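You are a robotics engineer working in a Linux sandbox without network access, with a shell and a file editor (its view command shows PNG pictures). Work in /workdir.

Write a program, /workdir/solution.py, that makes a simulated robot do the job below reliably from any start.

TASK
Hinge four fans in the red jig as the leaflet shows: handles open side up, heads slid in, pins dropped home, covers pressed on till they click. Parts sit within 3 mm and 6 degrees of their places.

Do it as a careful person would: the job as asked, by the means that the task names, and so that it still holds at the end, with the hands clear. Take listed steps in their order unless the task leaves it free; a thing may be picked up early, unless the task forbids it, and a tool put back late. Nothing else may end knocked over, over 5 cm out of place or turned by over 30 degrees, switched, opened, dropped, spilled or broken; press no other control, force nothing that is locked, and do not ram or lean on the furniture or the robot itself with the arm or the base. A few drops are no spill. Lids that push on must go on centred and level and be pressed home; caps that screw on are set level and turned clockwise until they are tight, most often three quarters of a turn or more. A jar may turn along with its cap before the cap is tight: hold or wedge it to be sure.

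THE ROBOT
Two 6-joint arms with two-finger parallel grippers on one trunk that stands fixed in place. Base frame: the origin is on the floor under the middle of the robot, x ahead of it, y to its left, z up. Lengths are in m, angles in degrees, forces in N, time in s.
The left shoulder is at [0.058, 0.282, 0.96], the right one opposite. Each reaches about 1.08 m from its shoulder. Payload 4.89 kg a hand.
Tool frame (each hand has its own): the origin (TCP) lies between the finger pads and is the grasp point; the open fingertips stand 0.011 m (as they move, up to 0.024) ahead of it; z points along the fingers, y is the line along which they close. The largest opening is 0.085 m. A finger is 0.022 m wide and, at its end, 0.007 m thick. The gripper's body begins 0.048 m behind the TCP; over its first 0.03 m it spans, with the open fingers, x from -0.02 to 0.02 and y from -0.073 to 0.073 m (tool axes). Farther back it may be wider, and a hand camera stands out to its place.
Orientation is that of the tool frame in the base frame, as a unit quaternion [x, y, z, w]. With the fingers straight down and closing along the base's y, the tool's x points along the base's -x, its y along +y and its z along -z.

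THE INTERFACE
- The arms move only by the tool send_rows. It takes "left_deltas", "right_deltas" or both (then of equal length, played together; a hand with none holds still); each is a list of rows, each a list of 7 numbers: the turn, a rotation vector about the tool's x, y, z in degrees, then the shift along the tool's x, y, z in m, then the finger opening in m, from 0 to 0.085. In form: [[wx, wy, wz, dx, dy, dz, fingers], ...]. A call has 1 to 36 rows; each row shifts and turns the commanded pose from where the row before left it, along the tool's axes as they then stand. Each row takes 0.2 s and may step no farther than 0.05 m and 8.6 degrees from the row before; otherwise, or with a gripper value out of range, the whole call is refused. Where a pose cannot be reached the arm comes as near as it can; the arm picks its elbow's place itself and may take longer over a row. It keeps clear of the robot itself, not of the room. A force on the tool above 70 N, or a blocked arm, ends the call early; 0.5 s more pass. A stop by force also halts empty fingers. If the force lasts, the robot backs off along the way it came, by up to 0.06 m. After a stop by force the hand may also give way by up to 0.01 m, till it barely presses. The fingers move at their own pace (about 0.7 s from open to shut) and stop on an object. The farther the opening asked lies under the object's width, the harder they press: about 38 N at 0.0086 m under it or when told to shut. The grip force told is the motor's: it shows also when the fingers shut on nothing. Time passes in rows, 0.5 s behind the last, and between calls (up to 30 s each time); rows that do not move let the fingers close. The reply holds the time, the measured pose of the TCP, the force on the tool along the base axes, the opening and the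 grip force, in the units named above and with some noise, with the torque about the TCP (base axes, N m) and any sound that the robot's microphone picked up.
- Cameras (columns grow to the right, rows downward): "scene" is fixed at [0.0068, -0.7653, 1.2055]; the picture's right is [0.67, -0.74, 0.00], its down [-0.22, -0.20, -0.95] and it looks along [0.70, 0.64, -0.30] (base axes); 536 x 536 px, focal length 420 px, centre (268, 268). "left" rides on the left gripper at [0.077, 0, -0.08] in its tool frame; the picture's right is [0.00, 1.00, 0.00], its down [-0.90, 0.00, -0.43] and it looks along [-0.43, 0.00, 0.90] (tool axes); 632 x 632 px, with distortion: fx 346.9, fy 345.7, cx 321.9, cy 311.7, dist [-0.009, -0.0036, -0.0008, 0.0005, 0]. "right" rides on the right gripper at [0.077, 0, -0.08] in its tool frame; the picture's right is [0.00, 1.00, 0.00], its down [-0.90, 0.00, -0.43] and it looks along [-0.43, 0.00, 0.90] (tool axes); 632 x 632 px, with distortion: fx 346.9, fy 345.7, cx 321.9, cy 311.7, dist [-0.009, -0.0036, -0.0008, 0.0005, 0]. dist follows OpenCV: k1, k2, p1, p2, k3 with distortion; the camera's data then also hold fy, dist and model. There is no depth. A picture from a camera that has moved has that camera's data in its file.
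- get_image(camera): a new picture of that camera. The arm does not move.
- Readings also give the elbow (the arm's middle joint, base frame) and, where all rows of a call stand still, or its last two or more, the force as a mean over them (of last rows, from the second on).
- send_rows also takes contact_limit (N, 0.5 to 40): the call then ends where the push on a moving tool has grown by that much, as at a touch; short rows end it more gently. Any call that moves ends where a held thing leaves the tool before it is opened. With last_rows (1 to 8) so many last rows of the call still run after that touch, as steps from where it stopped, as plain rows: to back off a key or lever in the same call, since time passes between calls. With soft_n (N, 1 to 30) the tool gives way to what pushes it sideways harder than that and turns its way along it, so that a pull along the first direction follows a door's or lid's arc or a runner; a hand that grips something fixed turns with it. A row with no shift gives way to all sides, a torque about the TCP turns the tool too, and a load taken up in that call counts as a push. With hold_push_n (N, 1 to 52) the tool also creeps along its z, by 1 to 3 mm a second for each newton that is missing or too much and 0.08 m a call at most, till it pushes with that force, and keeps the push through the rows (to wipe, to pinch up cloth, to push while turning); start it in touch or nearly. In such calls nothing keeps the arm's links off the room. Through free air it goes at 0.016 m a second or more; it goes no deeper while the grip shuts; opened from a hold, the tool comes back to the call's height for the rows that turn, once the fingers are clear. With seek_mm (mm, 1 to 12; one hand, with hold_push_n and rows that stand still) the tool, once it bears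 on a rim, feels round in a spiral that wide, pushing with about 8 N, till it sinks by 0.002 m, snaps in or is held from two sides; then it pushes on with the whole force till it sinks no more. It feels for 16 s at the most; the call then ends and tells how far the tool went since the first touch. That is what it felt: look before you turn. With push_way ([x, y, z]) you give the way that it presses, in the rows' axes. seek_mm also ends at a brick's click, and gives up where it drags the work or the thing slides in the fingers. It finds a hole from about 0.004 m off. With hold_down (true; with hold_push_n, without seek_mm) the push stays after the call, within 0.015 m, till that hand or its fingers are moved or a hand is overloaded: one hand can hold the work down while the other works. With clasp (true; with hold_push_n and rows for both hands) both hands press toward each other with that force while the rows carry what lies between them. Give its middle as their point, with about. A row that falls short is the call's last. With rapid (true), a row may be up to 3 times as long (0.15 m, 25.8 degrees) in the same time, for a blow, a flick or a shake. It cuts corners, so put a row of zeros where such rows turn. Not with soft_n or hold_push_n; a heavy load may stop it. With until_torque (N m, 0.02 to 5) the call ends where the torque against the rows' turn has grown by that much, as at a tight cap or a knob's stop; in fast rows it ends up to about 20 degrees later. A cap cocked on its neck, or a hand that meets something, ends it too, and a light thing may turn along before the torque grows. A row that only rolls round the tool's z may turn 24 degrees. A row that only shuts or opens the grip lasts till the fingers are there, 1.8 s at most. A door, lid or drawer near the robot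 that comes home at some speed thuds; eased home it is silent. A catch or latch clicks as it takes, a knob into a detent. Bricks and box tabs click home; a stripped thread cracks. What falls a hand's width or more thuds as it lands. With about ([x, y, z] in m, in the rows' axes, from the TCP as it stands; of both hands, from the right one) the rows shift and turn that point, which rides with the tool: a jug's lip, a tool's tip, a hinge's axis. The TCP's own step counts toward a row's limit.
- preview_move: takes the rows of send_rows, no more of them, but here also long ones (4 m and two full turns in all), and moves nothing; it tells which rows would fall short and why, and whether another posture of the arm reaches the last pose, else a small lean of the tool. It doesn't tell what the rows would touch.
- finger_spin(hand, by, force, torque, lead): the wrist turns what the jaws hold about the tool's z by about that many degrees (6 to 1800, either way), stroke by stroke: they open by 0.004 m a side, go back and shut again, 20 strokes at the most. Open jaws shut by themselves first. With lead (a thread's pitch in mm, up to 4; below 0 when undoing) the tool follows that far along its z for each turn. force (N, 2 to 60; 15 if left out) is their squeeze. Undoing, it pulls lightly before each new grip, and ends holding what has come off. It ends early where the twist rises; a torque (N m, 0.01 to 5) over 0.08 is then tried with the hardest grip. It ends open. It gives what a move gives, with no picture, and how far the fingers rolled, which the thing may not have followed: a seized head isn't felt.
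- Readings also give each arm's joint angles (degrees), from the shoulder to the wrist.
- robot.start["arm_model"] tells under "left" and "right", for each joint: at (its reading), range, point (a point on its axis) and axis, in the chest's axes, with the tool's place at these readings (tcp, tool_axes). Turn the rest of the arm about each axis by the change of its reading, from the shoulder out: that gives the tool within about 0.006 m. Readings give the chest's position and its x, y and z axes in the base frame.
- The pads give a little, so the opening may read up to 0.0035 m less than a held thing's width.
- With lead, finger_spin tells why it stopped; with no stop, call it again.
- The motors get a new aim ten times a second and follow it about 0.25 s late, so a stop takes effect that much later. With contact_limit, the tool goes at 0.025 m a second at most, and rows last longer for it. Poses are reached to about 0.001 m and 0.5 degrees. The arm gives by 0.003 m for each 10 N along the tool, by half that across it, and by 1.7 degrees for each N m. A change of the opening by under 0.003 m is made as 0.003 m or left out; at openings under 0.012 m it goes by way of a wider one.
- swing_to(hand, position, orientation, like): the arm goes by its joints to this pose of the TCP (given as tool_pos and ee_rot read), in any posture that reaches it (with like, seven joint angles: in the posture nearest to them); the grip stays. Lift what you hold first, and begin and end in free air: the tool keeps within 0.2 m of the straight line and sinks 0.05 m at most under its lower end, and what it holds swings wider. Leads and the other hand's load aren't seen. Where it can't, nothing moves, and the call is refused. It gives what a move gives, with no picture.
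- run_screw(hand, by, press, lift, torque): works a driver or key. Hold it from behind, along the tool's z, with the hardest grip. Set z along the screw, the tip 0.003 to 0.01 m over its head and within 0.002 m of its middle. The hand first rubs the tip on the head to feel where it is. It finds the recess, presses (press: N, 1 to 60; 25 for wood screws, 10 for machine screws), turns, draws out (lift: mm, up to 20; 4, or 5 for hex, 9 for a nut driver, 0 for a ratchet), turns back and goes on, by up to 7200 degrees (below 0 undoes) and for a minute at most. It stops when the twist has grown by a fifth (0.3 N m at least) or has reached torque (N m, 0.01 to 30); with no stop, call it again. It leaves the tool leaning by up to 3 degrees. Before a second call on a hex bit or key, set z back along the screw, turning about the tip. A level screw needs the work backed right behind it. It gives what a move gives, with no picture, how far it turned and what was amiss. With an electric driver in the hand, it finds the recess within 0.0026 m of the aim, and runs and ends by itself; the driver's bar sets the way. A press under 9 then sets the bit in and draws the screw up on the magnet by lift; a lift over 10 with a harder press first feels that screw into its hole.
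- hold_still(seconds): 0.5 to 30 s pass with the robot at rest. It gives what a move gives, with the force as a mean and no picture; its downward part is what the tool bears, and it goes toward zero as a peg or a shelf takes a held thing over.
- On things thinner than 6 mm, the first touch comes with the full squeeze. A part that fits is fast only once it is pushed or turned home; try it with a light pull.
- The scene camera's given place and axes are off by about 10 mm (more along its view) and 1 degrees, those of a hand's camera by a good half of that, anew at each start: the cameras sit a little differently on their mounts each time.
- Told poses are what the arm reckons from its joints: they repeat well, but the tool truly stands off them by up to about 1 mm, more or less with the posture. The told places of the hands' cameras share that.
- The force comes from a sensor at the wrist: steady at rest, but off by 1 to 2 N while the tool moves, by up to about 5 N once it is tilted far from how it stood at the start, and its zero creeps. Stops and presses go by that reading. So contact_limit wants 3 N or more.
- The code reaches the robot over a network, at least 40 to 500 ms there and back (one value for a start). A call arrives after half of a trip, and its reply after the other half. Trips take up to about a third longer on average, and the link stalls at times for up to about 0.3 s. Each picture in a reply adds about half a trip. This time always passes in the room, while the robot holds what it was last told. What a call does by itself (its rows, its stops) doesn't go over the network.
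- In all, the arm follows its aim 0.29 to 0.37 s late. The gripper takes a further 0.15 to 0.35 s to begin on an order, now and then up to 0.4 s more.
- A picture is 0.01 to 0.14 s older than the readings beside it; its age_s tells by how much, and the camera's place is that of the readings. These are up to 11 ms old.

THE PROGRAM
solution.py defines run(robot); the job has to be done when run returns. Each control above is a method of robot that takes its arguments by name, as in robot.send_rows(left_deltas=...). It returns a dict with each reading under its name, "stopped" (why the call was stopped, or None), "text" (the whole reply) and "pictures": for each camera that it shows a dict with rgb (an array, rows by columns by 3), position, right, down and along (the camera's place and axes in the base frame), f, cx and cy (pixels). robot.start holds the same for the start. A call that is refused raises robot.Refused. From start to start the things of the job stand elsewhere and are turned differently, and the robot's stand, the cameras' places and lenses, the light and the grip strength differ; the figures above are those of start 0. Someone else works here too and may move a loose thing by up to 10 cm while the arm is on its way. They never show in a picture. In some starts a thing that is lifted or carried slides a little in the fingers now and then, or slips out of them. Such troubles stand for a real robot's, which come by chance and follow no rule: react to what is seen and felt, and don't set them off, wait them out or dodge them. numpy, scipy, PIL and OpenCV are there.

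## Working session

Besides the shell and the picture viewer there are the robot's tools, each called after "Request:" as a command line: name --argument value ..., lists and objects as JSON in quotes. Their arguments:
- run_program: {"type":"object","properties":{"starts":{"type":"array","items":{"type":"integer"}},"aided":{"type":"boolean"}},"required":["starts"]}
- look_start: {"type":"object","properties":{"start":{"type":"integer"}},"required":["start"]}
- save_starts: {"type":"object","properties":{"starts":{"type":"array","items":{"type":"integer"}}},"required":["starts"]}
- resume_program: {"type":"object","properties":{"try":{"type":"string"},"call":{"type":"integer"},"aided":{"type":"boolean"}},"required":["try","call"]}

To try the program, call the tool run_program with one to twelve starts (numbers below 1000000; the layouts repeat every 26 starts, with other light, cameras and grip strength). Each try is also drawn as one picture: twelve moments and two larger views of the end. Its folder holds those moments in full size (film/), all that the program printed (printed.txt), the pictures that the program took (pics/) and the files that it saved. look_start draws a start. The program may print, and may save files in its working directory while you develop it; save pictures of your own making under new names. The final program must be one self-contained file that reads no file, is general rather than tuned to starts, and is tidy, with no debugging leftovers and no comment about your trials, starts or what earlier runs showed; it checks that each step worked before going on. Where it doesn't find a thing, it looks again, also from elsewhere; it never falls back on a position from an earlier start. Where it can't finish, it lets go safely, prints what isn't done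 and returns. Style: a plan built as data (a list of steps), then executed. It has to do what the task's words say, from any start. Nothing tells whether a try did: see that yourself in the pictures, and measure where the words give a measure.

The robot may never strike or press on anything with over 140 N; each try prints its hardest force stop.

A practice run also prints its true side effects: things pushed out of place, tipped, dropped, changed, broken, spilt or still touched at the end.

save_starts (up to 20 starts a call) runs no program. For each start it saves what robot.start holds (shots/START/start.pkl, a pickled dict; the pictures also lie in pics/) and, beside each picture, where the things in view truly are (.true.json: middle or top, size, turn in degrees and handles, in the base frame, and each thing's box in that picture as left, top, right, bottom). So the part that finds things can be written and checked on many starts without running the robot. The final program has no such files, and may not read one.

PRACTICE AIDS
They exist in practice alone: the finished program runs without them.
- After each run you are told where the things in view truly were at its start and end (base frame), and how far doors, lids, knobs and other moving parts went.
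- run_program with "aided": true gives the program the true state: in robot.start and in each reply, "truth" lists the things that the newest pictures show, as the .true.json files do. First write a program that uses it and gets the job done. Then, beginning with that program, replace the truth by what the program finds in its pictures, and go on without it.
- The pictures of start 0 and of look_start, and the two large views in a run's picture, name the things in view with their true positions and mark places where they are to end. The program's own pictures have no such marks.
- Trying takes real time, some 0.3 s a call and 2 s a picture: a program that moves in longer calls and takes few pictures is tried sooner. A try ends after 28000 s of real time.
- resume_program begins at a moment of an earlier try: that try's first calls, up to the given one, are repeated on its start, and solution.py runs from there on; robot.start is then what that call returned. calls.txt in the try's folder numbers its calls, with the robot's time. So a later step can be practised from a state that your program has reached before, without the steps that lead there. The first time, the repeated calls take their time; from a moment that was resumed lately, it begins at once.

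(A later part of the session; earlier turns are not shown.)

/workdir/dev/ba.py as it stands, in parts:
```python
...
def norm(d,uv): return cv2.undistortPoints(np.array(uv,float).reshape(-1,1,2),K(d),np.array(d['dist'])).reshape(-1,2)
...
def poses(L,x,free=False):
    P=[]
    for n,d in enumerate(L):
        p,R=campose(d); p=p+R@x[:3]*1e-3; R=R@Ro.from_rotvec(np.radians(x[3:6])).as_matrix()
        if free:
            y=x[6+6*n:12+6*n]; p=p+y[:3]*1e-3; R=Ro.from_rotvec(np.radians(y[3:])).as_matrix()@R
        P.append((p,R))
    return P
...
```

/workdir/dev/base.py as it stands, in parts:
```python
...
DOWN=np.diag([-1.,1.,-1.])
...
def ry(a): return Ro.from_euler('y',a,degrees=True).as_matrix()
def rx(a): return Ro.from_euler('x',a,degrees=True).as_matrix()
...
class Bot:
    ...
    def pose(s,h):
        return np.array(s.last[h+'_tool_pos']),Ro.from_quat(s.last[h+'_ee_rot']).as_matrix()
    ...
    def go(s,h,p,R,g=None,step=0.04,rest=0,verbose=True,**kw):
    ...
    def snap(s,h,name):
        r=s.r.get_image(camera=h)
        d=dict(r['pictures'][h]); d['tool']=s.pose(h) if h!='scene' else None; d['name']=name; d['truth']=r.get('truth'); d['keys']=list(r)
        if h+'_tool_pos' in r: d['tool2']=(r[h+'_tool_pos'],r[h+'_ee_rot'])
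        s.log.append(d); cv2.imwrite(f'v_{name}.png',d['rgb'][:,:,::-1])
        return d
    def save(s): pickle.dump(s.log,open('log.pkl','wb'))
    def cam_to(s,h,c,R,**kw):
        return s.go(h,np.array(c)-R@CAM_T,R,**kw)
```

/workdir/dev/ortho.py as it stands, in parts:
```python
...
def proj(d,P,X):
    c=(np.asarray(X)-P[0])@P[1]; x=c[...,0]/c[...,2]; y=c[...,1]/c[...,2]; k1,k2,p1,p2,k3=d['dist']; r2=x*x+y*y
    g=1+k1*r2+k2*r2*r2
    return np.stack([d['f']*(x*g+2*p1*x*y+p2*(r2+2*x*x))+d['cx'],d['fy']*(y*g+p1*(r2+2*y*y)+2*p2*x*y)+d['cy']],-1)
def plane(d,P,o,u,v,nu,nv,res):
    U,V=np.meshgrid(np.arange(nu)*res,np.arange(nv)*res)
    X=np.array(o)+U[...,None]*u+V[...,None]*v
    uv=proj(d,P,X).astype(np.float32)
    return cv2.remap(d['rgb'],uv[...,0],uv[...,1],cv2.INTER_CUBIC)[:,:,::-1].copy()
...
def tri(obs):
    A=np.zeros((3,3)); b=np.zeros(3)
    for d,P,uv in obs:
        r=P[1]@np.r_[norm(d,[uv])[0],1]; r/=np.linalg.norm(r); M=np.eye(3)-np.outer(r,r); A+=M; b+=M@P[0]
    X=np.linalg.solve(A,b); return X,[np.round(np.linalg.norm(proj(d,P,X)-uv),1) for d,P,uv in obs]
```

View /workdir/dev/o.png

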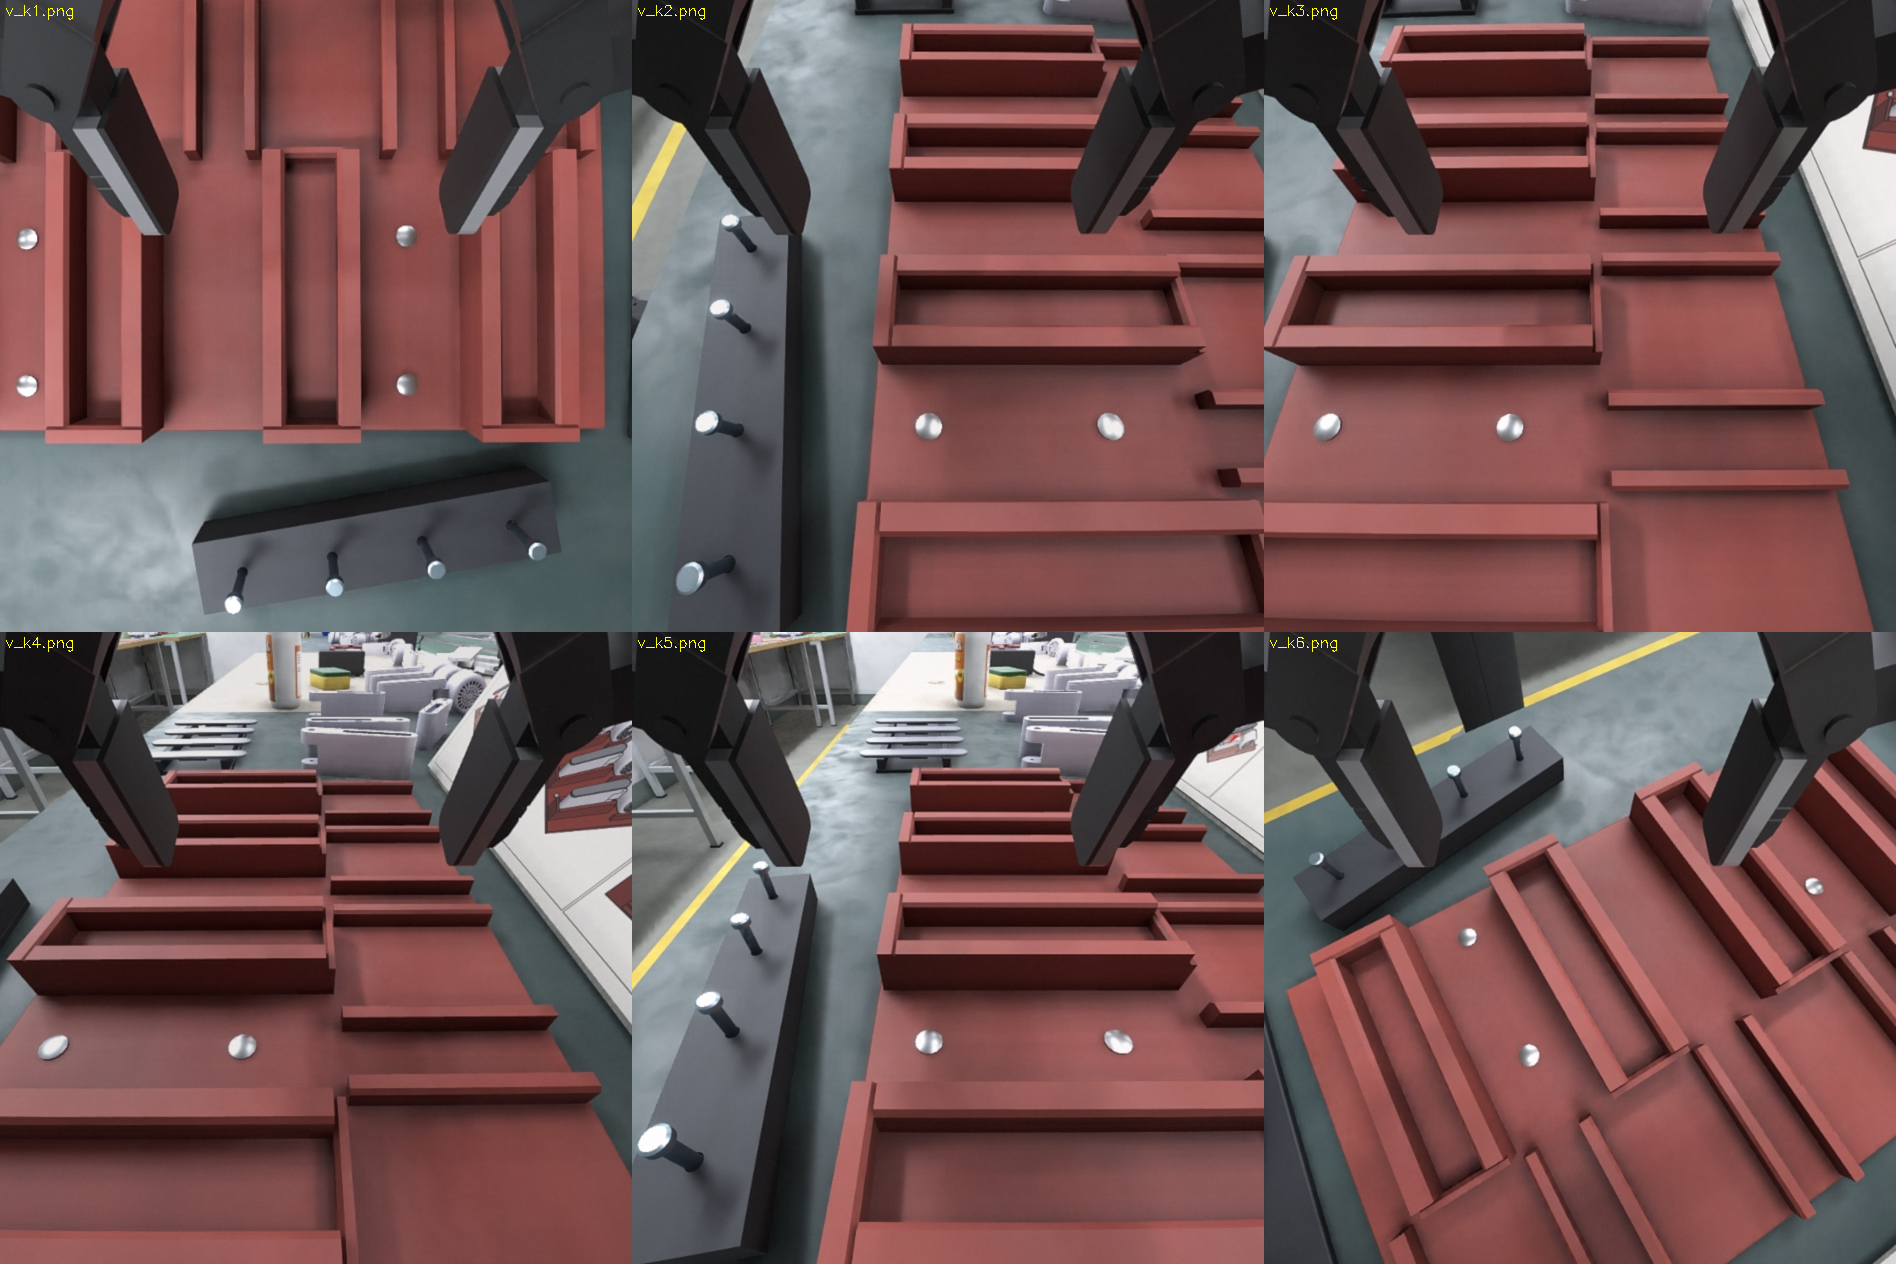

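View /workdir/dev/o2.png

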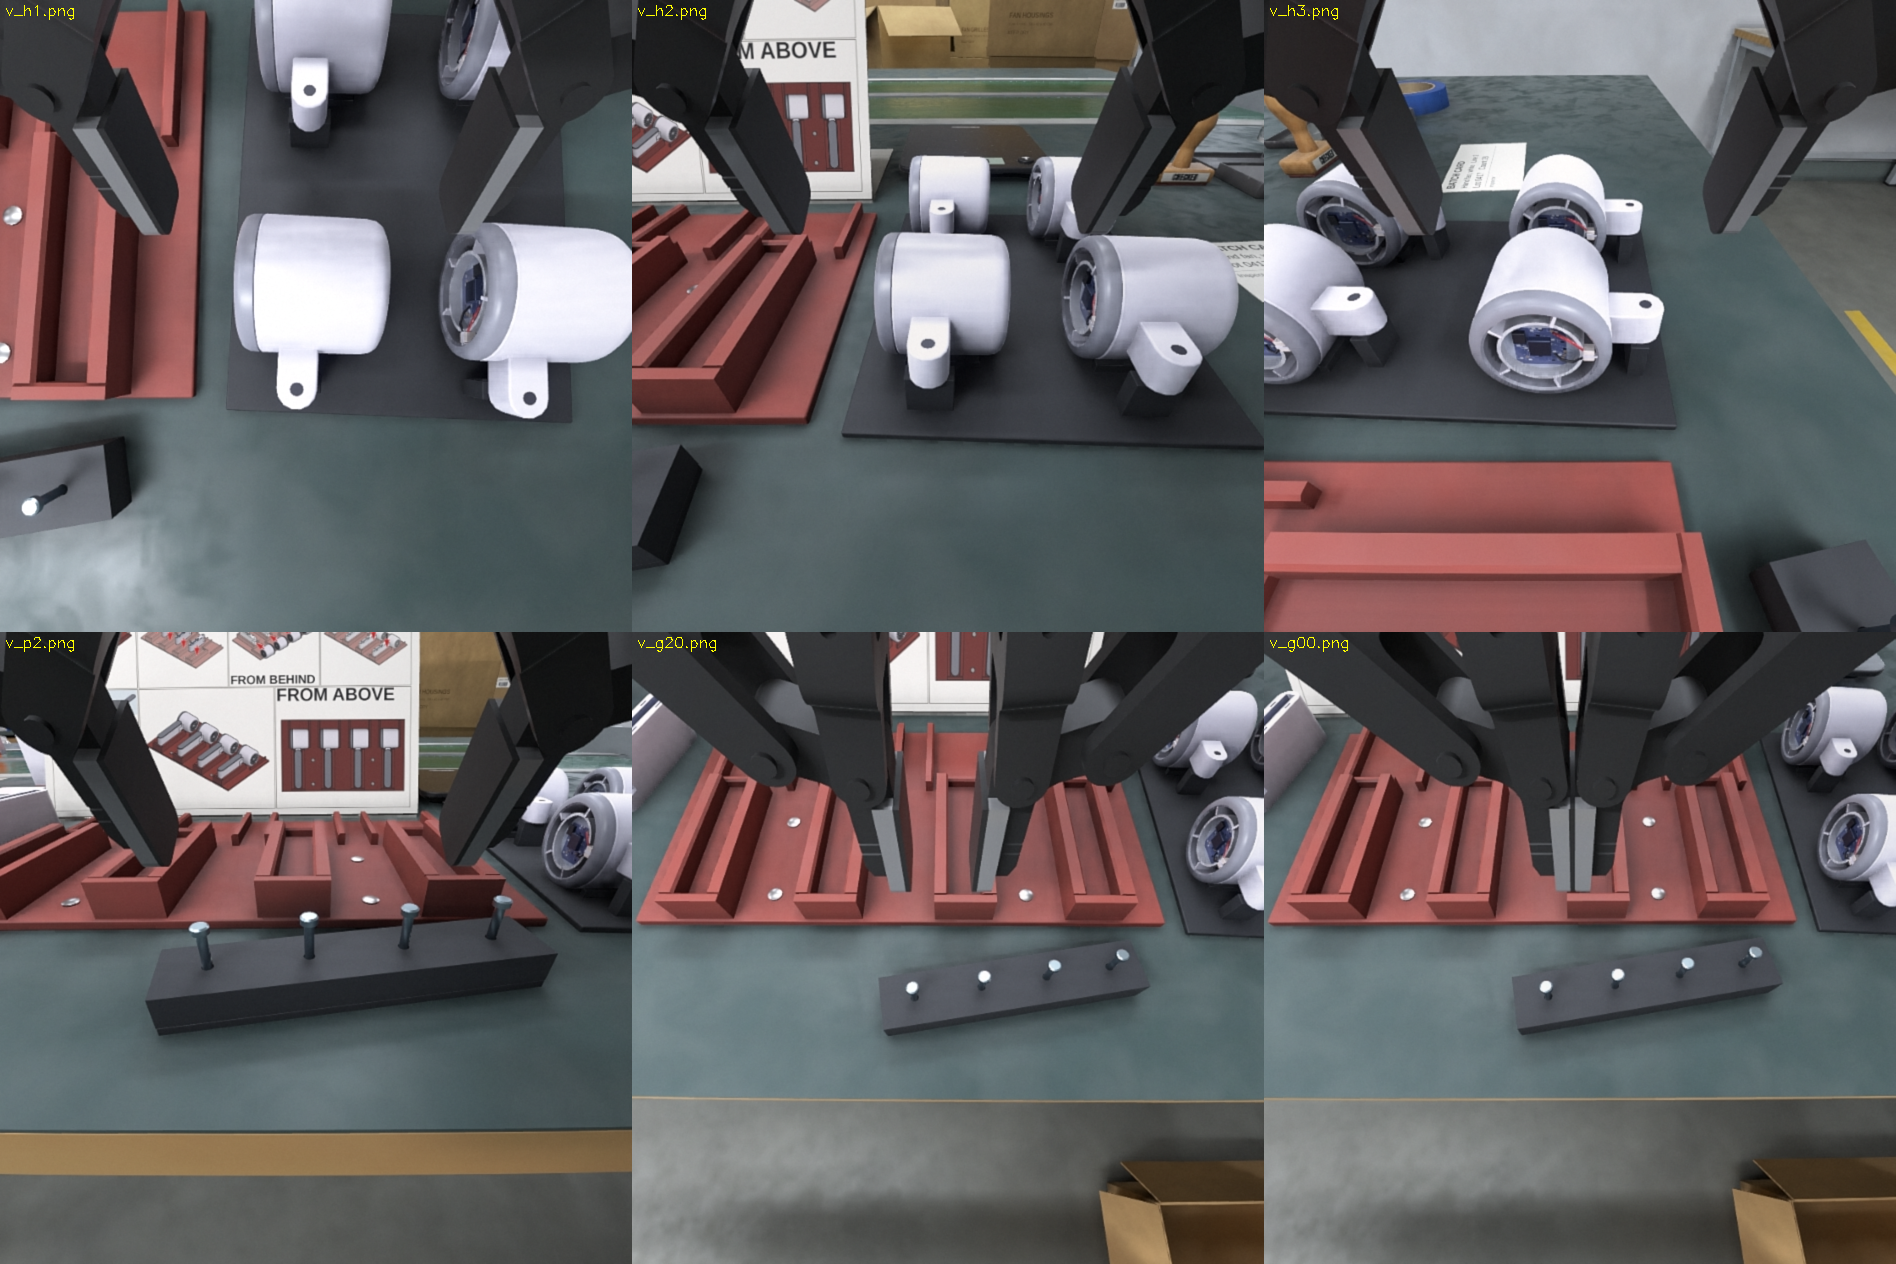

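```bash
cd /workdir; cat > dev/t.py <<'E'
import sys; sys.path.insert(0,'dev')
from ortho import *
L=pickle.load(open('runs/005_start0/log.pkl','rb'))[:28]
P=poses(L,np.array([-0.0612,-3.4551,5.1009,0.1338,0.0352,0.1687]))
N={d['name']:(d,p) for d,p in zip(L,P)}
def T(tag,**k):
    X,e=tri([(*N[n],np.array([631-u,631-v])) for n,(u,v) in k.items()]); print(tag,((X-[0.8,-0.17,0.76])*1000).round(1),np.array(e))
T('outer top near',k5=(245,321),k4=(8,328),k2=(241,346),k1=(361,442))
T('outer top far',k5=(558,323),k4=(325,326),k2=(571,347),k1=(360,149),k3=(328,346))
T('bottom near',k5=(251,356),k4=(42,362),k2=(251,363),k3=(32,363))
T('bottom far',k5=(551,357),k4=(334,361),k2=(555,365),k3=(334,364))
T('inner near',k5=(262,307),k4=(44,313),k2=(261,325),k3=(26,325),k1=(337,426))
T('inner far',k5=(549,309),k4=(324,313),k2=(560,326),k3=(328,325),k1=(336,149))
T('rail top near',k3=(344,394),k4=(342,377),k1=(397,151))
T('rail top far',k3=(555,391),k4=(551,374))
def crop(n,x0,y0,w,h,s):
    im=N[n][0]['rgb'][::-1,::-1,::-1][y0:y0+h,x0:x0+w]; im=cv2.resize(im,None,fx=s,fy=s,interpolation=cv2.INTER_CUBIC); 
    return np.clip(im*1.5,0,255).astype(np.uint8)
cv2.imwrite('dev/o.png',np.vstack([np.hstack([crop('k4',270,250,150,130,5),crop('k5',230,245,150,130,5)]),np.hstack([crop('k5',480,245,150,130,5),crop('k6',270,350,150,130,5)])]))
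E
python3 dev/t.py
```

```text
outer top near [-54.5 -65.4  27.8] [1.  1.3 0.3 0.6]
outer top far [ 66.  -65.5  27.2] [3.2 1.1 0.6 1.8 0.8]
bottom near [-54.5 -64.8   6.4] [1.1 3.9 1.  3.8]
bottom far [ 70.2 -67.1   9.3] [0.9 1.5 2.1 2.4]
inner near [-48.4 -55.4  25.3] [3.2 3.7 1.5 1.6 1.6]
inner far [ 66.5 -56.3  25.7] [0.7 0.6 2.3 0.7 2. ]
rail top near [ 71.4 -82.4  18.7] [4.6 1.9 4.3]
rail top far [151.7 -79.3  14.9] [0.6 0.5]
```

View /workdir/dev/o.png

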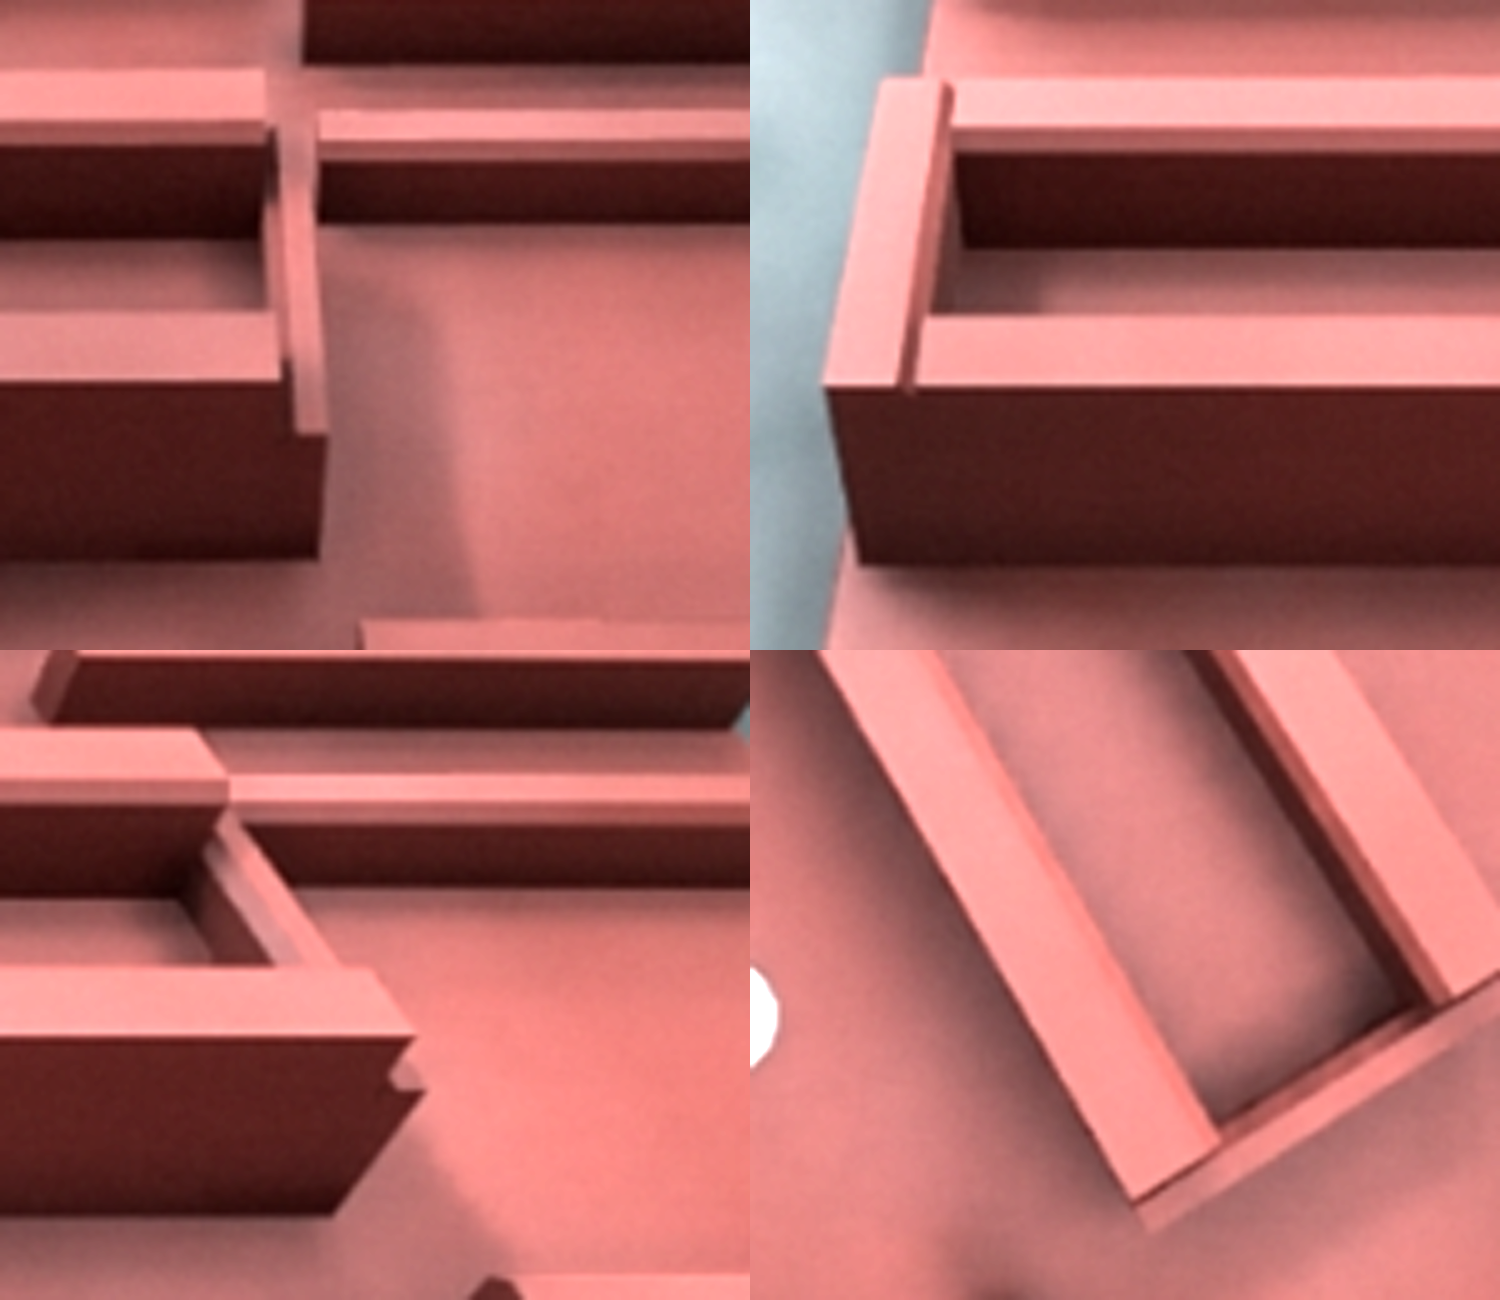

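```bash
cd /workdir; cat > dev/edge.py <<'E'
import sys; sys.path.insert(0,'/workdir/dev')
from ortho import *
def rz(a): return Ro.from_euler('z',a,degrees=True).as_matrix()
def search(img,uv,n,reach,sign=None):
    s=np.arange(-reach-1,reach+1.01,0.5); t=np.c_[-n[:,1],n[:,0]]; prof=0
    for k in(-1.5,-.5,.5,1.5):
        q=(uv[:,None]+s[None,:,None]*n[:,None]+k*t[:,None]).astype(np.float32)
        prof=prof+cv2.remap(img,q[...,0],q[...,1],cv2.INTER_CUBIC)/4
    g=(prof[:,2:]-prof[:,:-2]); s=s[1:-1]
    g=np.abs(g) if sign is None else np.where(sign[:,None]==0,np.abs(g),g*sign[:,None])
    pk=(g[:,1:-1]>=g[:,:-2])&(g[:,1:-1]>g[:,2:])
    sc=np.where(pk,g[:,1:-1]*np.exp(-.5*(s[1:-1]/reach)**2),0); i=sc.argmax(1)+1; r=np.arange(len(uv))
    a,b,c=g[r,i-1],g[r,i],g[r,i+1]
    off=s[i]+0.5*0.5*(a-c)/np.minimum(a-2*b+c,-1e-6)
    return off,np.where(sc.max(1)>0,b,0)
def hidden(c,P,boxes,eps=2e-4):
    d=c-P; d=np.where(abs(d)<1e-9,1e-9,d); out=np.zeros(len(P),bool)
    for lo,hi in boxes:
        a=(lo+eps-P)/d; b=(hi-eps-P)/d
        t0=np.minimum(a,b).max(1); t1=np.maximum(a,b).min(1)
        out|=(t1>np.maximum(t0,0))&(t0<1)
    return out
FING=[(np.array([-.014,.039,-.03]),np.array([.014,.06,.014])),(np.array([-.022,.02,-.09]),np.array([.022,.08,-.022])),(np.array([-.04,-.04,-.2]),np.array([.02,.04,-.045]))]
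FING+= [(np.array([l[0],-h[1],l[2]]),np.array([h[0],-l[1],h[2]])) for l,h in FING[:2]]
def fit_geometry(L,P0,model,g0,pose0,channel,free=True,reaches=(4,3,2,1.5,1.5),minc=6,draw=None,dof=(1,1,1,0,0,1),sig=(.2,.04),xfree=True):
    # model(g,cam)->points,tangents,bright-dir,visible,(ids); unknowns: geometry, object pose, mount, per-view
    keys=list(g0); ng=len(keys); x=np.r_[[g0[k] for k in keys],np.zeros(6),P0,np.zeros(6*len(L))]
    imgs=[channel(d['rgb'].astype(np.float32)) for d in L]
    def obj(x): 
        y=x[ng:ng+6]; return pose0[0]+y[:3]*1e-3,Ro.from_rotvec(np.radians(y[3:])).as_matrix()@pose0[1]
    def pts(x,n,PP):
        t,R=obj(x); c=R.T@(PP[n][0]-t); p,T,B,vis,ids=model(dict(zip(keys,x[:ng])),c)
        return p@R.T+t,T@R.T,B@R.T,vis,ids
    for reach in reaches:
        PP=poses(L,x[ng+6:],True); obs=[]
        for n,d in enumerate(L):
            X,T,B,vis,ids=pts(x,n,PP); tp,tR=d['tool']
            if d.get('fing',True): vis=vis&~hidden(tR.T@(PP[n][0]-tp),(X-tp)@tR,FING)
            vis&=((X-PP[n][0])@PP[n][1][:,2]>0.03)
            uv=proj(d,PP[n],X); vis&=((uv>8)&(uv<623)).all(1); k=np.where(vis)[0]
            if not len(k): obs.append(None); continue
            uv=uv[k]; t=proj(d,PP[n],X[k]+T[k]*1e-4)-uv; t/=np.linalg.norm(t,axis=1,keepdims=True); nn=np.c_[-t[:,1],t[:,0]]
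            sg=np.sign(((proj(d,PP[n],X[k]+B[k]*1e-4)-uv)*nn).sum(1))
            off,st=search(imgs[n],uv,nn,reach,sg); ok=st>minc
            obs.append((k[ok],uv[ok]+off[ok,None]*nn[ok],nn[ok],ids[k[ok]]))
        def res(x,only=None):
            PP=poses(L,x[ng+6:],True); out=[]
            for n,o in enumerate(obs):
                if o is None: out.append(np.zeros(0)); continue
                if only is not None and n!=only: out.append(r0[n]); continue
                out.append(((proj(L[n],PP[n],pts(x,n,PP)[0][o[0]])-o[1])*o[2]).sum(1))
            return out
        prior=np.r_[np.full(ng,1/3.),[1/20 if k else 1e3 for k in dof],np.full(6,.05 if xfree else 1e3),np.tile(np.repeat([1/sig[0],1/sig[1]],3),len(L))*(1 if free else 1e3)]
        xp=np.r_[[g0[k] for k in keys],np.zeros(6),P0,np.zeros(6*len(L))]
        r0=res(x); r=np.concatenate(r0); J=np.zeros((len(r),len(x)))
        for i in range(len(x)):
            y=x.copy(); y[i]+=1e-3; J[:,i]=(np.concatenate(res(y,None if i<ng+12 else (i-ng-12)//6))-r)/1e-3
        dx=np.zeros(len(x))
        for it in range(8):
            e=r+J@dx; w=1/(1+(e/(0.2*reach))**2)/1.0
            dx=-np.linalg.solve(J.T@(J*w[:,None])+np.diag(prior**2),J.T@(w*r)+prior**2*(x-xp))
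        x=x+dx; e=r+J@dx
    print('n',len(e),'median',np.median(abs(e)).round(3)); print({k:round(float(v),2) for k,v in zip(keys,x)}); t,R=obj(x)
    print('pose',t,Ro.from_matrix(R).as_euler('xyz',degrees=True),'mount',x[ng+6:ng+12],'per view rms',x[ng+12:].reshape(-1,6).std(0))
    ids=np.concatenate([o[3] for o in obs if o is not None]); print({int(i):(int((ids==i).sum()),round(float(np.median(abs(e[ids==i]))),2)) for i in np.unique(ids)})
    if draw:
        PP=poses(L,x[ng+6:],True); ims=[]; rr=res(x)
        for n,(cx,cy,w,s) in draw:
            im=cv2.resize(L[n]['rgb'][:,:,::-1],None,fx=s,fy=s,interpolation=cv2.INTER_CUBIC); X,T,B,vis,ids=pts(x,n,PP)
            for q in proj(L[n],PP[n],X[vis]): cv2.circle(im,tuple(np.round(np.clip(((q+.5)*s-.5),-1e4,1e4)*16).astype(int)),14,(255,0,0),-1,shift=4)
            for q,ee in zip(obs[n][1],rr[n]): cv2.circle(im,tuple(np.round(((q+.5)*s-.5)*16).astype(int)),14,(0,255,0) if abs(ee)<.5 else (0,255,255),-1,shift=4)
            if cx is None: cx,cy=np.clip(proj(L[n],PP[n],X.mean(0)),w/2,632-w/2)
            ims.append(im[int(cy-w/2)*s:int(cy-w/2)*s+w*s,int(cx-w/2)*s:int(cx-w/2)*s+w*s][::-1,::-1])
        cv2.imwrite('/workdir/dev/o.png',np.hstack(ims))
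    return x,dict(zip(keys,x)),obj(x),poses(L,x[ng+6:],True)
E
cat > dev/fitjig.py <<'E'
import sys; sys.path.insert(0,'/workdir/dev')
from edge import *
G=dict(xa=-56.5,xb=155,yw=180,zp=6,x0=-55,x1=-48.5,x2=66,x3=70,wi=11,wo=21,zt=27,zc=25.5,zf=21,ra=70,rb=155,l0=23,l1=28,r0=-33,r1=-38,zr=16,zrc=14.5)
def model(g,c):
    g={k:v*1e-3 for k,v in g.items()}; P=[];T=[];B=[];V=[];I=[]; boxes=[]
    def seg(a,b,n,i,face=None,br=(0,0,0),back=False):
        a=np.array(a);b=np.array(b); p=a+(b-a)*((np.arange(n)+.5)/n)[:,None]; v=np.ones(n,bool)
        if face is not None:
            d=c-p; cs=d@np.array(face)/np.linalg.norm(d,axis=1); v=(cs<-.03) if back else (cs>.2)
        P.append(p);T.append(np.tile((b-a)/np.linalg.norm(b-a),(n,1)));B.append(np.tile(br,(n,1)));V.append(v);I.append(np.full(n,i))
    class O: pass
    o=O(); o.__dict__=g
    for s in(1,-1):
        seg((o.xa,s*o.yw,o.zp),(o.xb,s*o.yw,o.zp),20,0,(0,s,0),(0,-s,0),True)
    seg((o.xa,-o.yw,o.zp),(o.xa,o.yw,o.zp),30,1,(-1,0,0),(1,0,0),True); seg((o.xb,-o.yw,o.zp),(o.xb,o.yw,o.zp),30,2,(1,0,0),(-1,0,0),True)
    for y in(.135,.045,-.045,-.135):
        for s in(1,-1):
            seg((o.x1,y+s*o.wo,o.zt),(o.x2,y+s*o.wo,o.zt),12,3,(0,s,0),(0,0,1))
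            seg((o.x1,y+s*o.wo,o.zt),(o.x2,y+s*o.wo,o.zt),12,4,(0,s,0),(0,-s,0),True)
            seg((o.x1,y+s*o.wo,o.zp),(o.x2,y+s*o.wo,o.zp),12,5,(0,s,0),(0,s,0))
            seg((o.x1,y+s*o.wi,o.zc),(o.x2,y+s*o.wi,o.zc),12,6,(0,-s,0),(0,0,1))
            seg((o.x1,y+s*o.wi,o.zp),(o.x2,y+s*o.wi,o.zp),12,7,(0,-s,0),(0,-s,0))
            seg((o.x2,y+s*.013,o.zt),(o.x2,y+s*.02,o.zt),2,8,None,(-1,0,0))
            boxes.append((np.array([o.x0,y+min(s*o.wi,s*o.wo),0]),np.array([o.x2,y+max(s*o.wi,s*o.wo),o.zt-.0005])))
        seg((o.x0,y-.02,o.zt),(o.x0,y+.02,o.zt),8,9,None,(1,0,0))
        seg((o.x0,y-.02,o.zp),(o.x0,y+.02,o.zp),8,10,(-1,0,0),(-1,0,0))
        seg((o.x1,y-.01,o.zc),(o.x1,y+.01,o.zc),5,11,(1,0,0),(0,0,1))
        seg((o.x1,y-.01,o.zp),(o.x1,y+.01,o.zp),5,12,(1,0,0),(1,0,0))
        seg((o.x2,y-.01,o.zp),(o.x2,y+.01,o.zp),5,13,(-1,0,0),(-1,0,0))
        seg((o.x3,y-.02,o.zf),(o.x3,y+.02,o.zf),8,14,None,(-1,0,0))
        seg((o.x3,y-.02,o.zp),(o.x3,y+.02,o.zp),8,15,(1,0,0),(1,0,0))
        boxes.append((np.array([o.x0,y-o.wo,0]),np.array([o.x1,y+o.wo,o.zt-.0005]))); boxes.append((np.array([o.x2,y-o.wo,0]),np.array([o.x3,y+o.wo,o.zf-.0005])))
        for s,a,b in((1,o.l0,o.l1),(-1,o.r0,o.r1)):
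            seg((o.ra,y+b,o.zr),(o.rb,y+b,o.zr),9,16,(0,s,0),(0,0,1)); seg((o.ra,y+b,o.zp),(o.rb,y+b,o.zp),9,17,(0,s,0),(0,s,0))
            seg((o.ra,y+a,o.zrc),(o.rb,y+a,o.zrc),9,18,(0,-s,0),(0,0,1)); seg((o.ra,y+a,o.zp),(o.rb,y+a,o.zp),9,19,(0,-s,0),(0,-s,0))
            seg((o.ra,y+a+s*.002,o.zr),(o.ra,y+b,o.zr),2,20,(-1,0,0),(0,0,1)); seg((o.rb,y+a+s*.002,o.zr),(o.rb,y+b,o.zr),2,21,None,(-1,0,0))
            boxes.append((np.array([o.ra,y+min(a,b),0]),np.array([o.rb,y+max(a,b),o.zr-.0005])))
    P=np.vstack(P); V=np.concatenate(V)
    if FULL[0]: V&=~hidden(c,P+(c-P)*.005,boxes)
    return P,np.vstack(T),np.vstack(B).astype(float),V,np.concatenate(I)
FULL=[True]
if __name__=='__main__':
    L=pickle.load(open('runs/005_start0/log.pkl','rb'))[:19]
    x,g,ob,PP=fit_geometry(L,np.array([-0.0612,-3.4551,5.1009,0.1338,0.0352,0.1687]),model,G,(np.array([.8,-.17,.76]),np.eye(3)),lambda im:im[...,0].copy(),reaches=(5,4,3,2,1.5,1.5),draw=[(5,(316,316,470,2)),(13,(316,316,470,2))],dof=(0,1,0,1,1,1))
E
time python3 dev/fitjig.py
```

```text
n 5987 median 0.091
{'xa': -56.17, 'xb': 152.79, 'yw': 184.31, 'zp': 6.25, 'x0': -54.8, 'x1': -47.59, 'x2': 66.47, 'x3': 70.46, 'wi': 10.91, 'wo': 20.06, 'zt': 28.15, 'zc': 26.66, 'zf': 22.12, 'ra': 72.36, 'rb': 151.6, 'l0': 23.45, 'l1': 29.53, 'r0': -32.47, 'r1': -38.57, 'zr': 16.07, 'zrc': 14.6}
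pose [ 0.8    -0.1705  0.76  ] [ 0.0453 -0.0314 -0.0681] mount [-0.1299 -3.5673  5.0001  0.0805  0.0664  0.1552] per view rms [0.0821 0.0529 0.0928 0.0083 0.0109 0.007 ]
{0: (359, 0.13), 1: (180, 0.17), 2: (253, 0.11), 3: (477, 0.08), 4: (742, 0.07), 5: (476, 0.09), 6: (594, 0.07), 7: (67, 1.19), 8: (224, 0.17), 9: (444, 0.13), 10: (20, 0.19), 11: (117, 0.08), 12: (6, 1.14), 13: (39, 0.56), 14: (415, 0.12), 16: (285, 0.08), 17: (297, 0.07), 18: (364, 0.07), 19: (342, 0.08), 20: (115, 0.11), 21: (171, 0.11)}
real	0m33.083s
user	0m33.642s
sys	0m0.198s
```

View /workdir/dev/o.png

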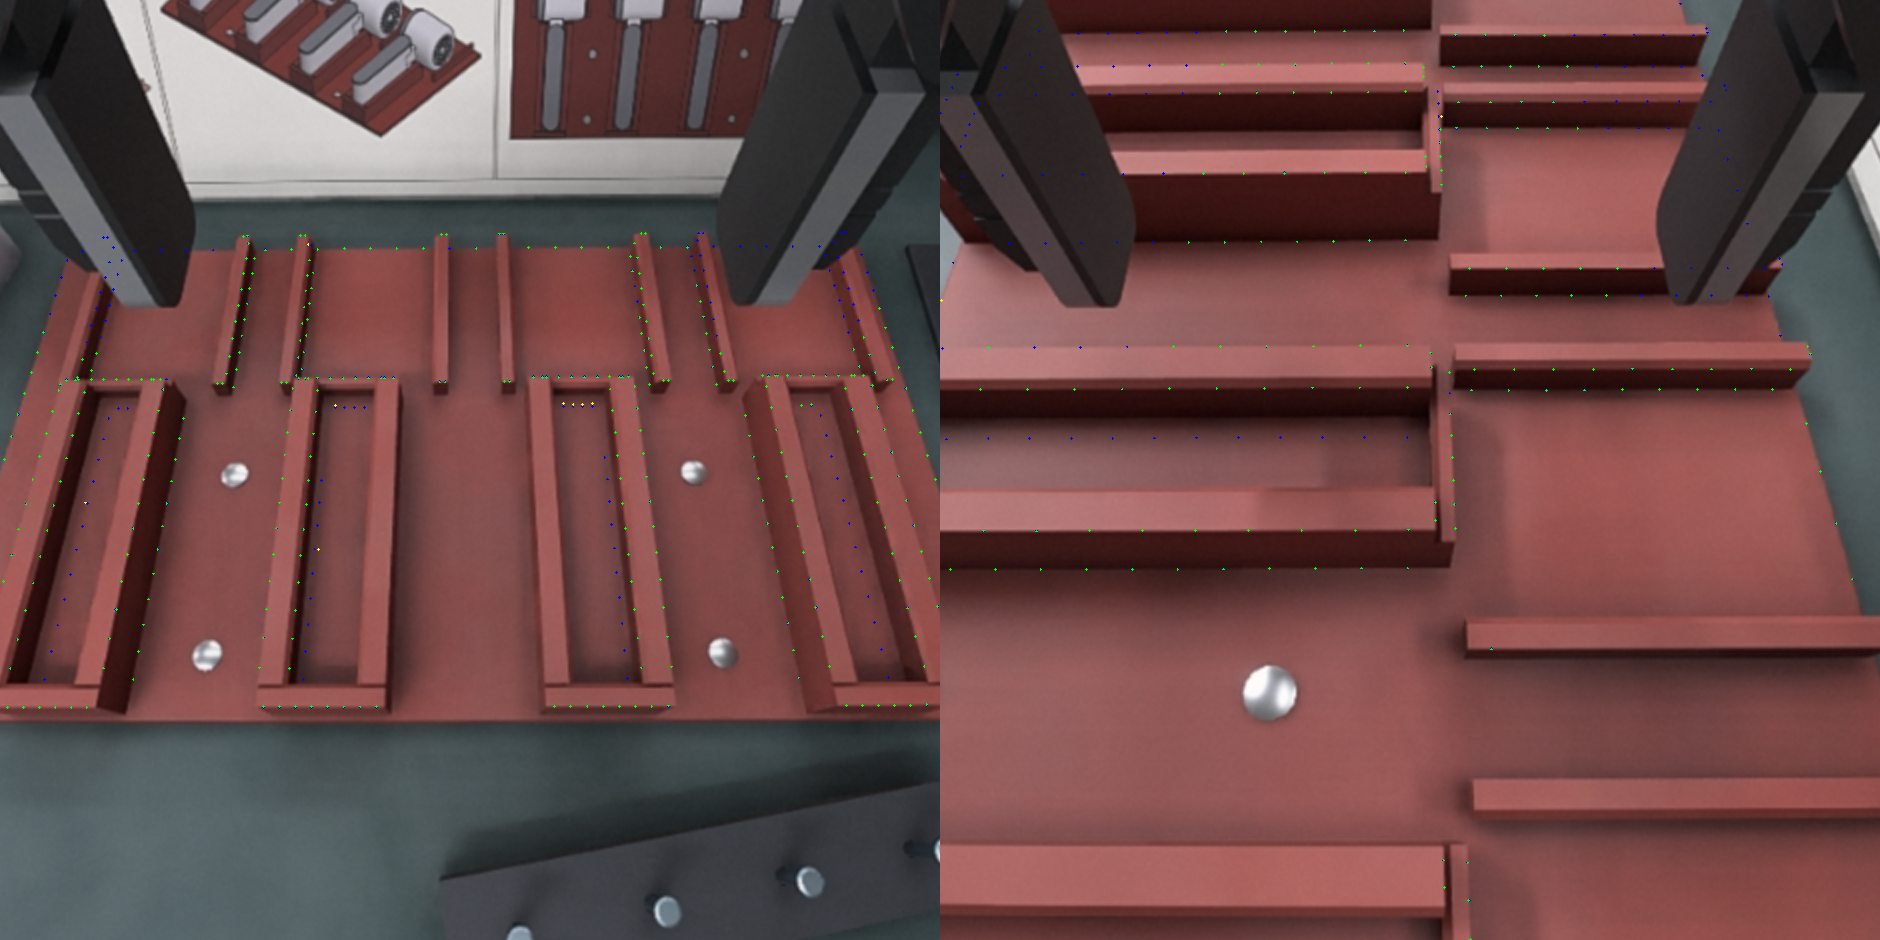

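```bash
cd /workdir; sed -i 's/G=dict(xa.*/G=dict(xa=-65.6,xb=143.3,yw=184.3,zp=6.2,zq=13.5,x0=-64.2,x1=-57,x2=57,x3=61,wi=10.9,wo=20,zt=28.1,zc=26.6,zf=22.1,ra=63,rb=142,l0=23.5,l1=29.5,r0=-32.5,r1=-38.5,zr=16,zrc=14.5)/; s/(o.x1,y+s\*o.wi,o.zp),(o.x2,y+s\*o.wi,o.zp)/(o.x1,y+s*o.wi,o.zq),(o.x2,y+s*o.wi,o.zq)/; s/(o.x1,y-.01,o.zp),(o.x1,y+.01,o.zp)/(o.x1,y-.01,o.zq),(o.x1,y+.01,o.zq)/; s/(o.x2,y-.01,o.zp),(o.x2,y+.01,o.zp)/(o.x2,y-.01,o.zq),(o.x2,y+.01,o.zq)/; s/\[.8,-.17,.76\]/[.80944,-.1705,.76]/; s/reaches=(5,4,3,2,1.5,1.5)/reaches=(3,2,1.5,1.5)/' dev/fitjig.py; python3 dev/fitjig.py
cat > dev/t.py <<'E'
import sys; sys.path.insert(0,'dev')
from ortho import *
L=pickle.load(open('runs/005_start0/log.pkl','rb'))
L=[L[9]]+L[28:33]
P=poses(L,np.array([-0.1299,-3.5673,5.0001,0.0805,0.0664,0.1552]))
ims=[]
for d,p in zip(L,P):
    tp,tR=d['tool']; g={'j9':85}.get(d['name']) or int(d['name'][1:])
    im=plane(d,p,tp+tR@[0.011,-g/2000-0.016,-0.03],tR[:,1],tR[:,2],300,650,0.0001)
    im=np.clip(im*1.6,0,255).astype(np.uint8)
    for z in range(-25,35,5): cv2.line(im,(0,(z+30)*10),(15,(z+30)*10),(0,255,255),1); cv2.putText(im,str(z),(16,(z+30)*10+4),0,.4,(0,255,255),1)
    cv2.line(im,(160,0),(160,650),(0,255,0),1); ims.append(im)
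cv2.imwrite('dev/o.png',np.hstack(ims))
E
python3 dev/t.py
cat dev/base.py > solution.py; cat >> solution.py <<'E'
def run(robot):
    import builtins; f=open('out.txt','w'); global print
    print=lambda *a,**k: builtins.print(*a,file=f,flush=True)
    b=Bot(robot)
    def look(h,t,dist,tilt,yaw,name,g=None):
        R=rz(yaw)@ry(-tilt)@DOWN; al=R@np.array([-0.43,0,0.903])
        b.cam_to(h,np.array(t)-al*dist,R,g=g,rest=2); b.snap(h,name)
    b.go('right',[0.55,-0.45,1.08],DOWN)
    J=np.array([0.81,-0.09,0.765])
    look('left',J,0.30,0,0,'j0'); look('left',J,0.25,15,-30,'j1'); look('left',J,0.25,10,-90,'j2'); look('left',J,0.25,10,-140,'j3'); look('left',J,0.25,0,-45,'j4'); look('left',J+[-.03,.05,0],0.25,-10,60,'j5')
    H=np.array([0.918,0.305,0.79])
    b.go('left',[0.8,0.15,1.0],DOWN)
    look('left',H,0.15,0,0,'h0'); look('left',H+[-.03,0,0],0.14,-15,0,'h1'); look('left',H+[-.04,0,0],0.14,30,0,'h2'); look('left',H+[-.02,0,0],0.15,25,45,'h3'); look('left',H+[-.02,0,0],0.15,25,80,'h4');look('left',H+[-.03,0,0],0.14,-10,80,'h5')
    H=np.array([0.914,0.118,0.79])
    look('left',H,0.17,0,0,'h6'); look('left',H,0.15,20,-80,'h7'); look('left',H,0.15,0,-45,'h8')
    C=np.array([0.736,0.178,0.777])
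    look('left',C,0.2,0,0,'c0'); look('left',C,0.14,-20,0,'c1'); look('left',C+[-.04,0,0],0.14,30,0,'c2');look('left',C,0.16,20,-90,'c3'); look('left',C,0.16,0,-60,'c4')
    R=rz(2)@DOWN
    b.go('left',[0.736,0.178,0.85],R,g=0.034,rest=3); b.snap('left','c5')
    b.go('left',[0.736,0.178,0.7935],R,step=0.01,contact_limit=8); b.snap('left','c6')
    b.go('left',[0.736,0.178,0.7935],R,g=0.017,rest=5); print(b.last['text']); b.snap('left','c7')
    b.go('left',[0.736,0.178,0.85],R,rest=1); b.snap('left','c8')
    b.go('left',[0.62,0.15,1.05],R,rest=1)
    b.go('left',[0.62,0.05,1.05],rx(-70)@DOWN,rest=2); b.snap('left','c9')
    look('right',[0.62,0.03,1.045],0.18,65,90,'u0'); look('right',[0.62,0.03,1.045],0.16,35,90,'u1'); look('right',[0.62,0.03,1.045],0.18,10,90,'u2')
    b.go('right',[0.60,-0.3,1.08],DOWN)
    b.go('left',[0.62,0.15,1.05],R,rest=1)
    b.go('left',[0.736,0.178,0.85],R,rest=1); b.snap('left','c10')
    b.go('left',[0.736,0.178,0.7935],R,step=0.01,contact_limit=6)
    b.go('left',b.pose('left')[0],R,g=0.034,rest=4)
    b.go('left',[0.736,0.178,0.95],R,rest=1)
    # pin
    b.go('right',[0.691,-0.224,0.85],DOWN,g=0.025,rest=3); b.snap('right','p0')
    b.go('right',[0.691,-0.224,0.812],DOWN,step=0.01,contact_limit=8); b.snap('right','p1')
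    b.go('right',[0.691,-0.224,0.812],DOWN,g=0.0,rest=6); print(b.last['text']); b.snap('right','p2')
    b.go('right',[0.691,-0.224,0.86],DOWN,step=0.01,rest=2); b.snap('right','p3')
    b.go('right',[0.691,-0.124,0.95],DOWN,rest=2); b.snap('right','p4')
    look('left',[0.691,-0.124,0.925],0.17,55,-90,'p5')
    b.go('right',[0.691,-0.124,0.95],rz(90)@DOWN,rest=2); b.snap('left','p6')
    b.save()
E
```

```text
n 6590 median 0.089
{'xa': -65.6, 'xb': 143.34, 'yw': 184.31, 'zp': 6.26, 'zq': 15.22, 'x0': -64.22, 'x1': -57.06, 'x2': 56.99, 'x3': 61.0, 'wi': 10.98, 'wo': 20.06, 'zt': 28.17, 'zc': 26.57, 'zf': 22.18, 'ra': 62.93, 'rb': 142.14, 'l0': 23.46, 'l1': 29.53, 'r0': -32.47, 'r1': -38.56, 'zr': 16.08, 'zrc': 14.61}
pose [ 0.8094 -0.1705  0.76  ] [ 0.0393 -0.0264 -0.0633] mount [-0.1306 -3.535   5.012   0.0862  0.0655  0.1491] per view rms [0.0837 0.0566 0.1    0.0084 0.011  0.0072]
{0: (359, 0.13), 1: (180, 0.16), 2: (252, 0.11), 3: (477, 0.08), 4: (742, 0.07), 5: (476, 0.09), 6: (594, 0.09), 7: (556, 0.07), 8: (224, 0.16), 9: (444, 0.14), 10: (20, 0.21), 11: (117, 0.08), 12: (31, 0.08), 13: (128, 0.13), 14: (415, 0.12), 16: (285, 0.08), 17: (297, 0.06), 18: (364, 0.07), 19: (343, 0.07), 20: (115, 0.11), 21: (171, 0.12)}
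```

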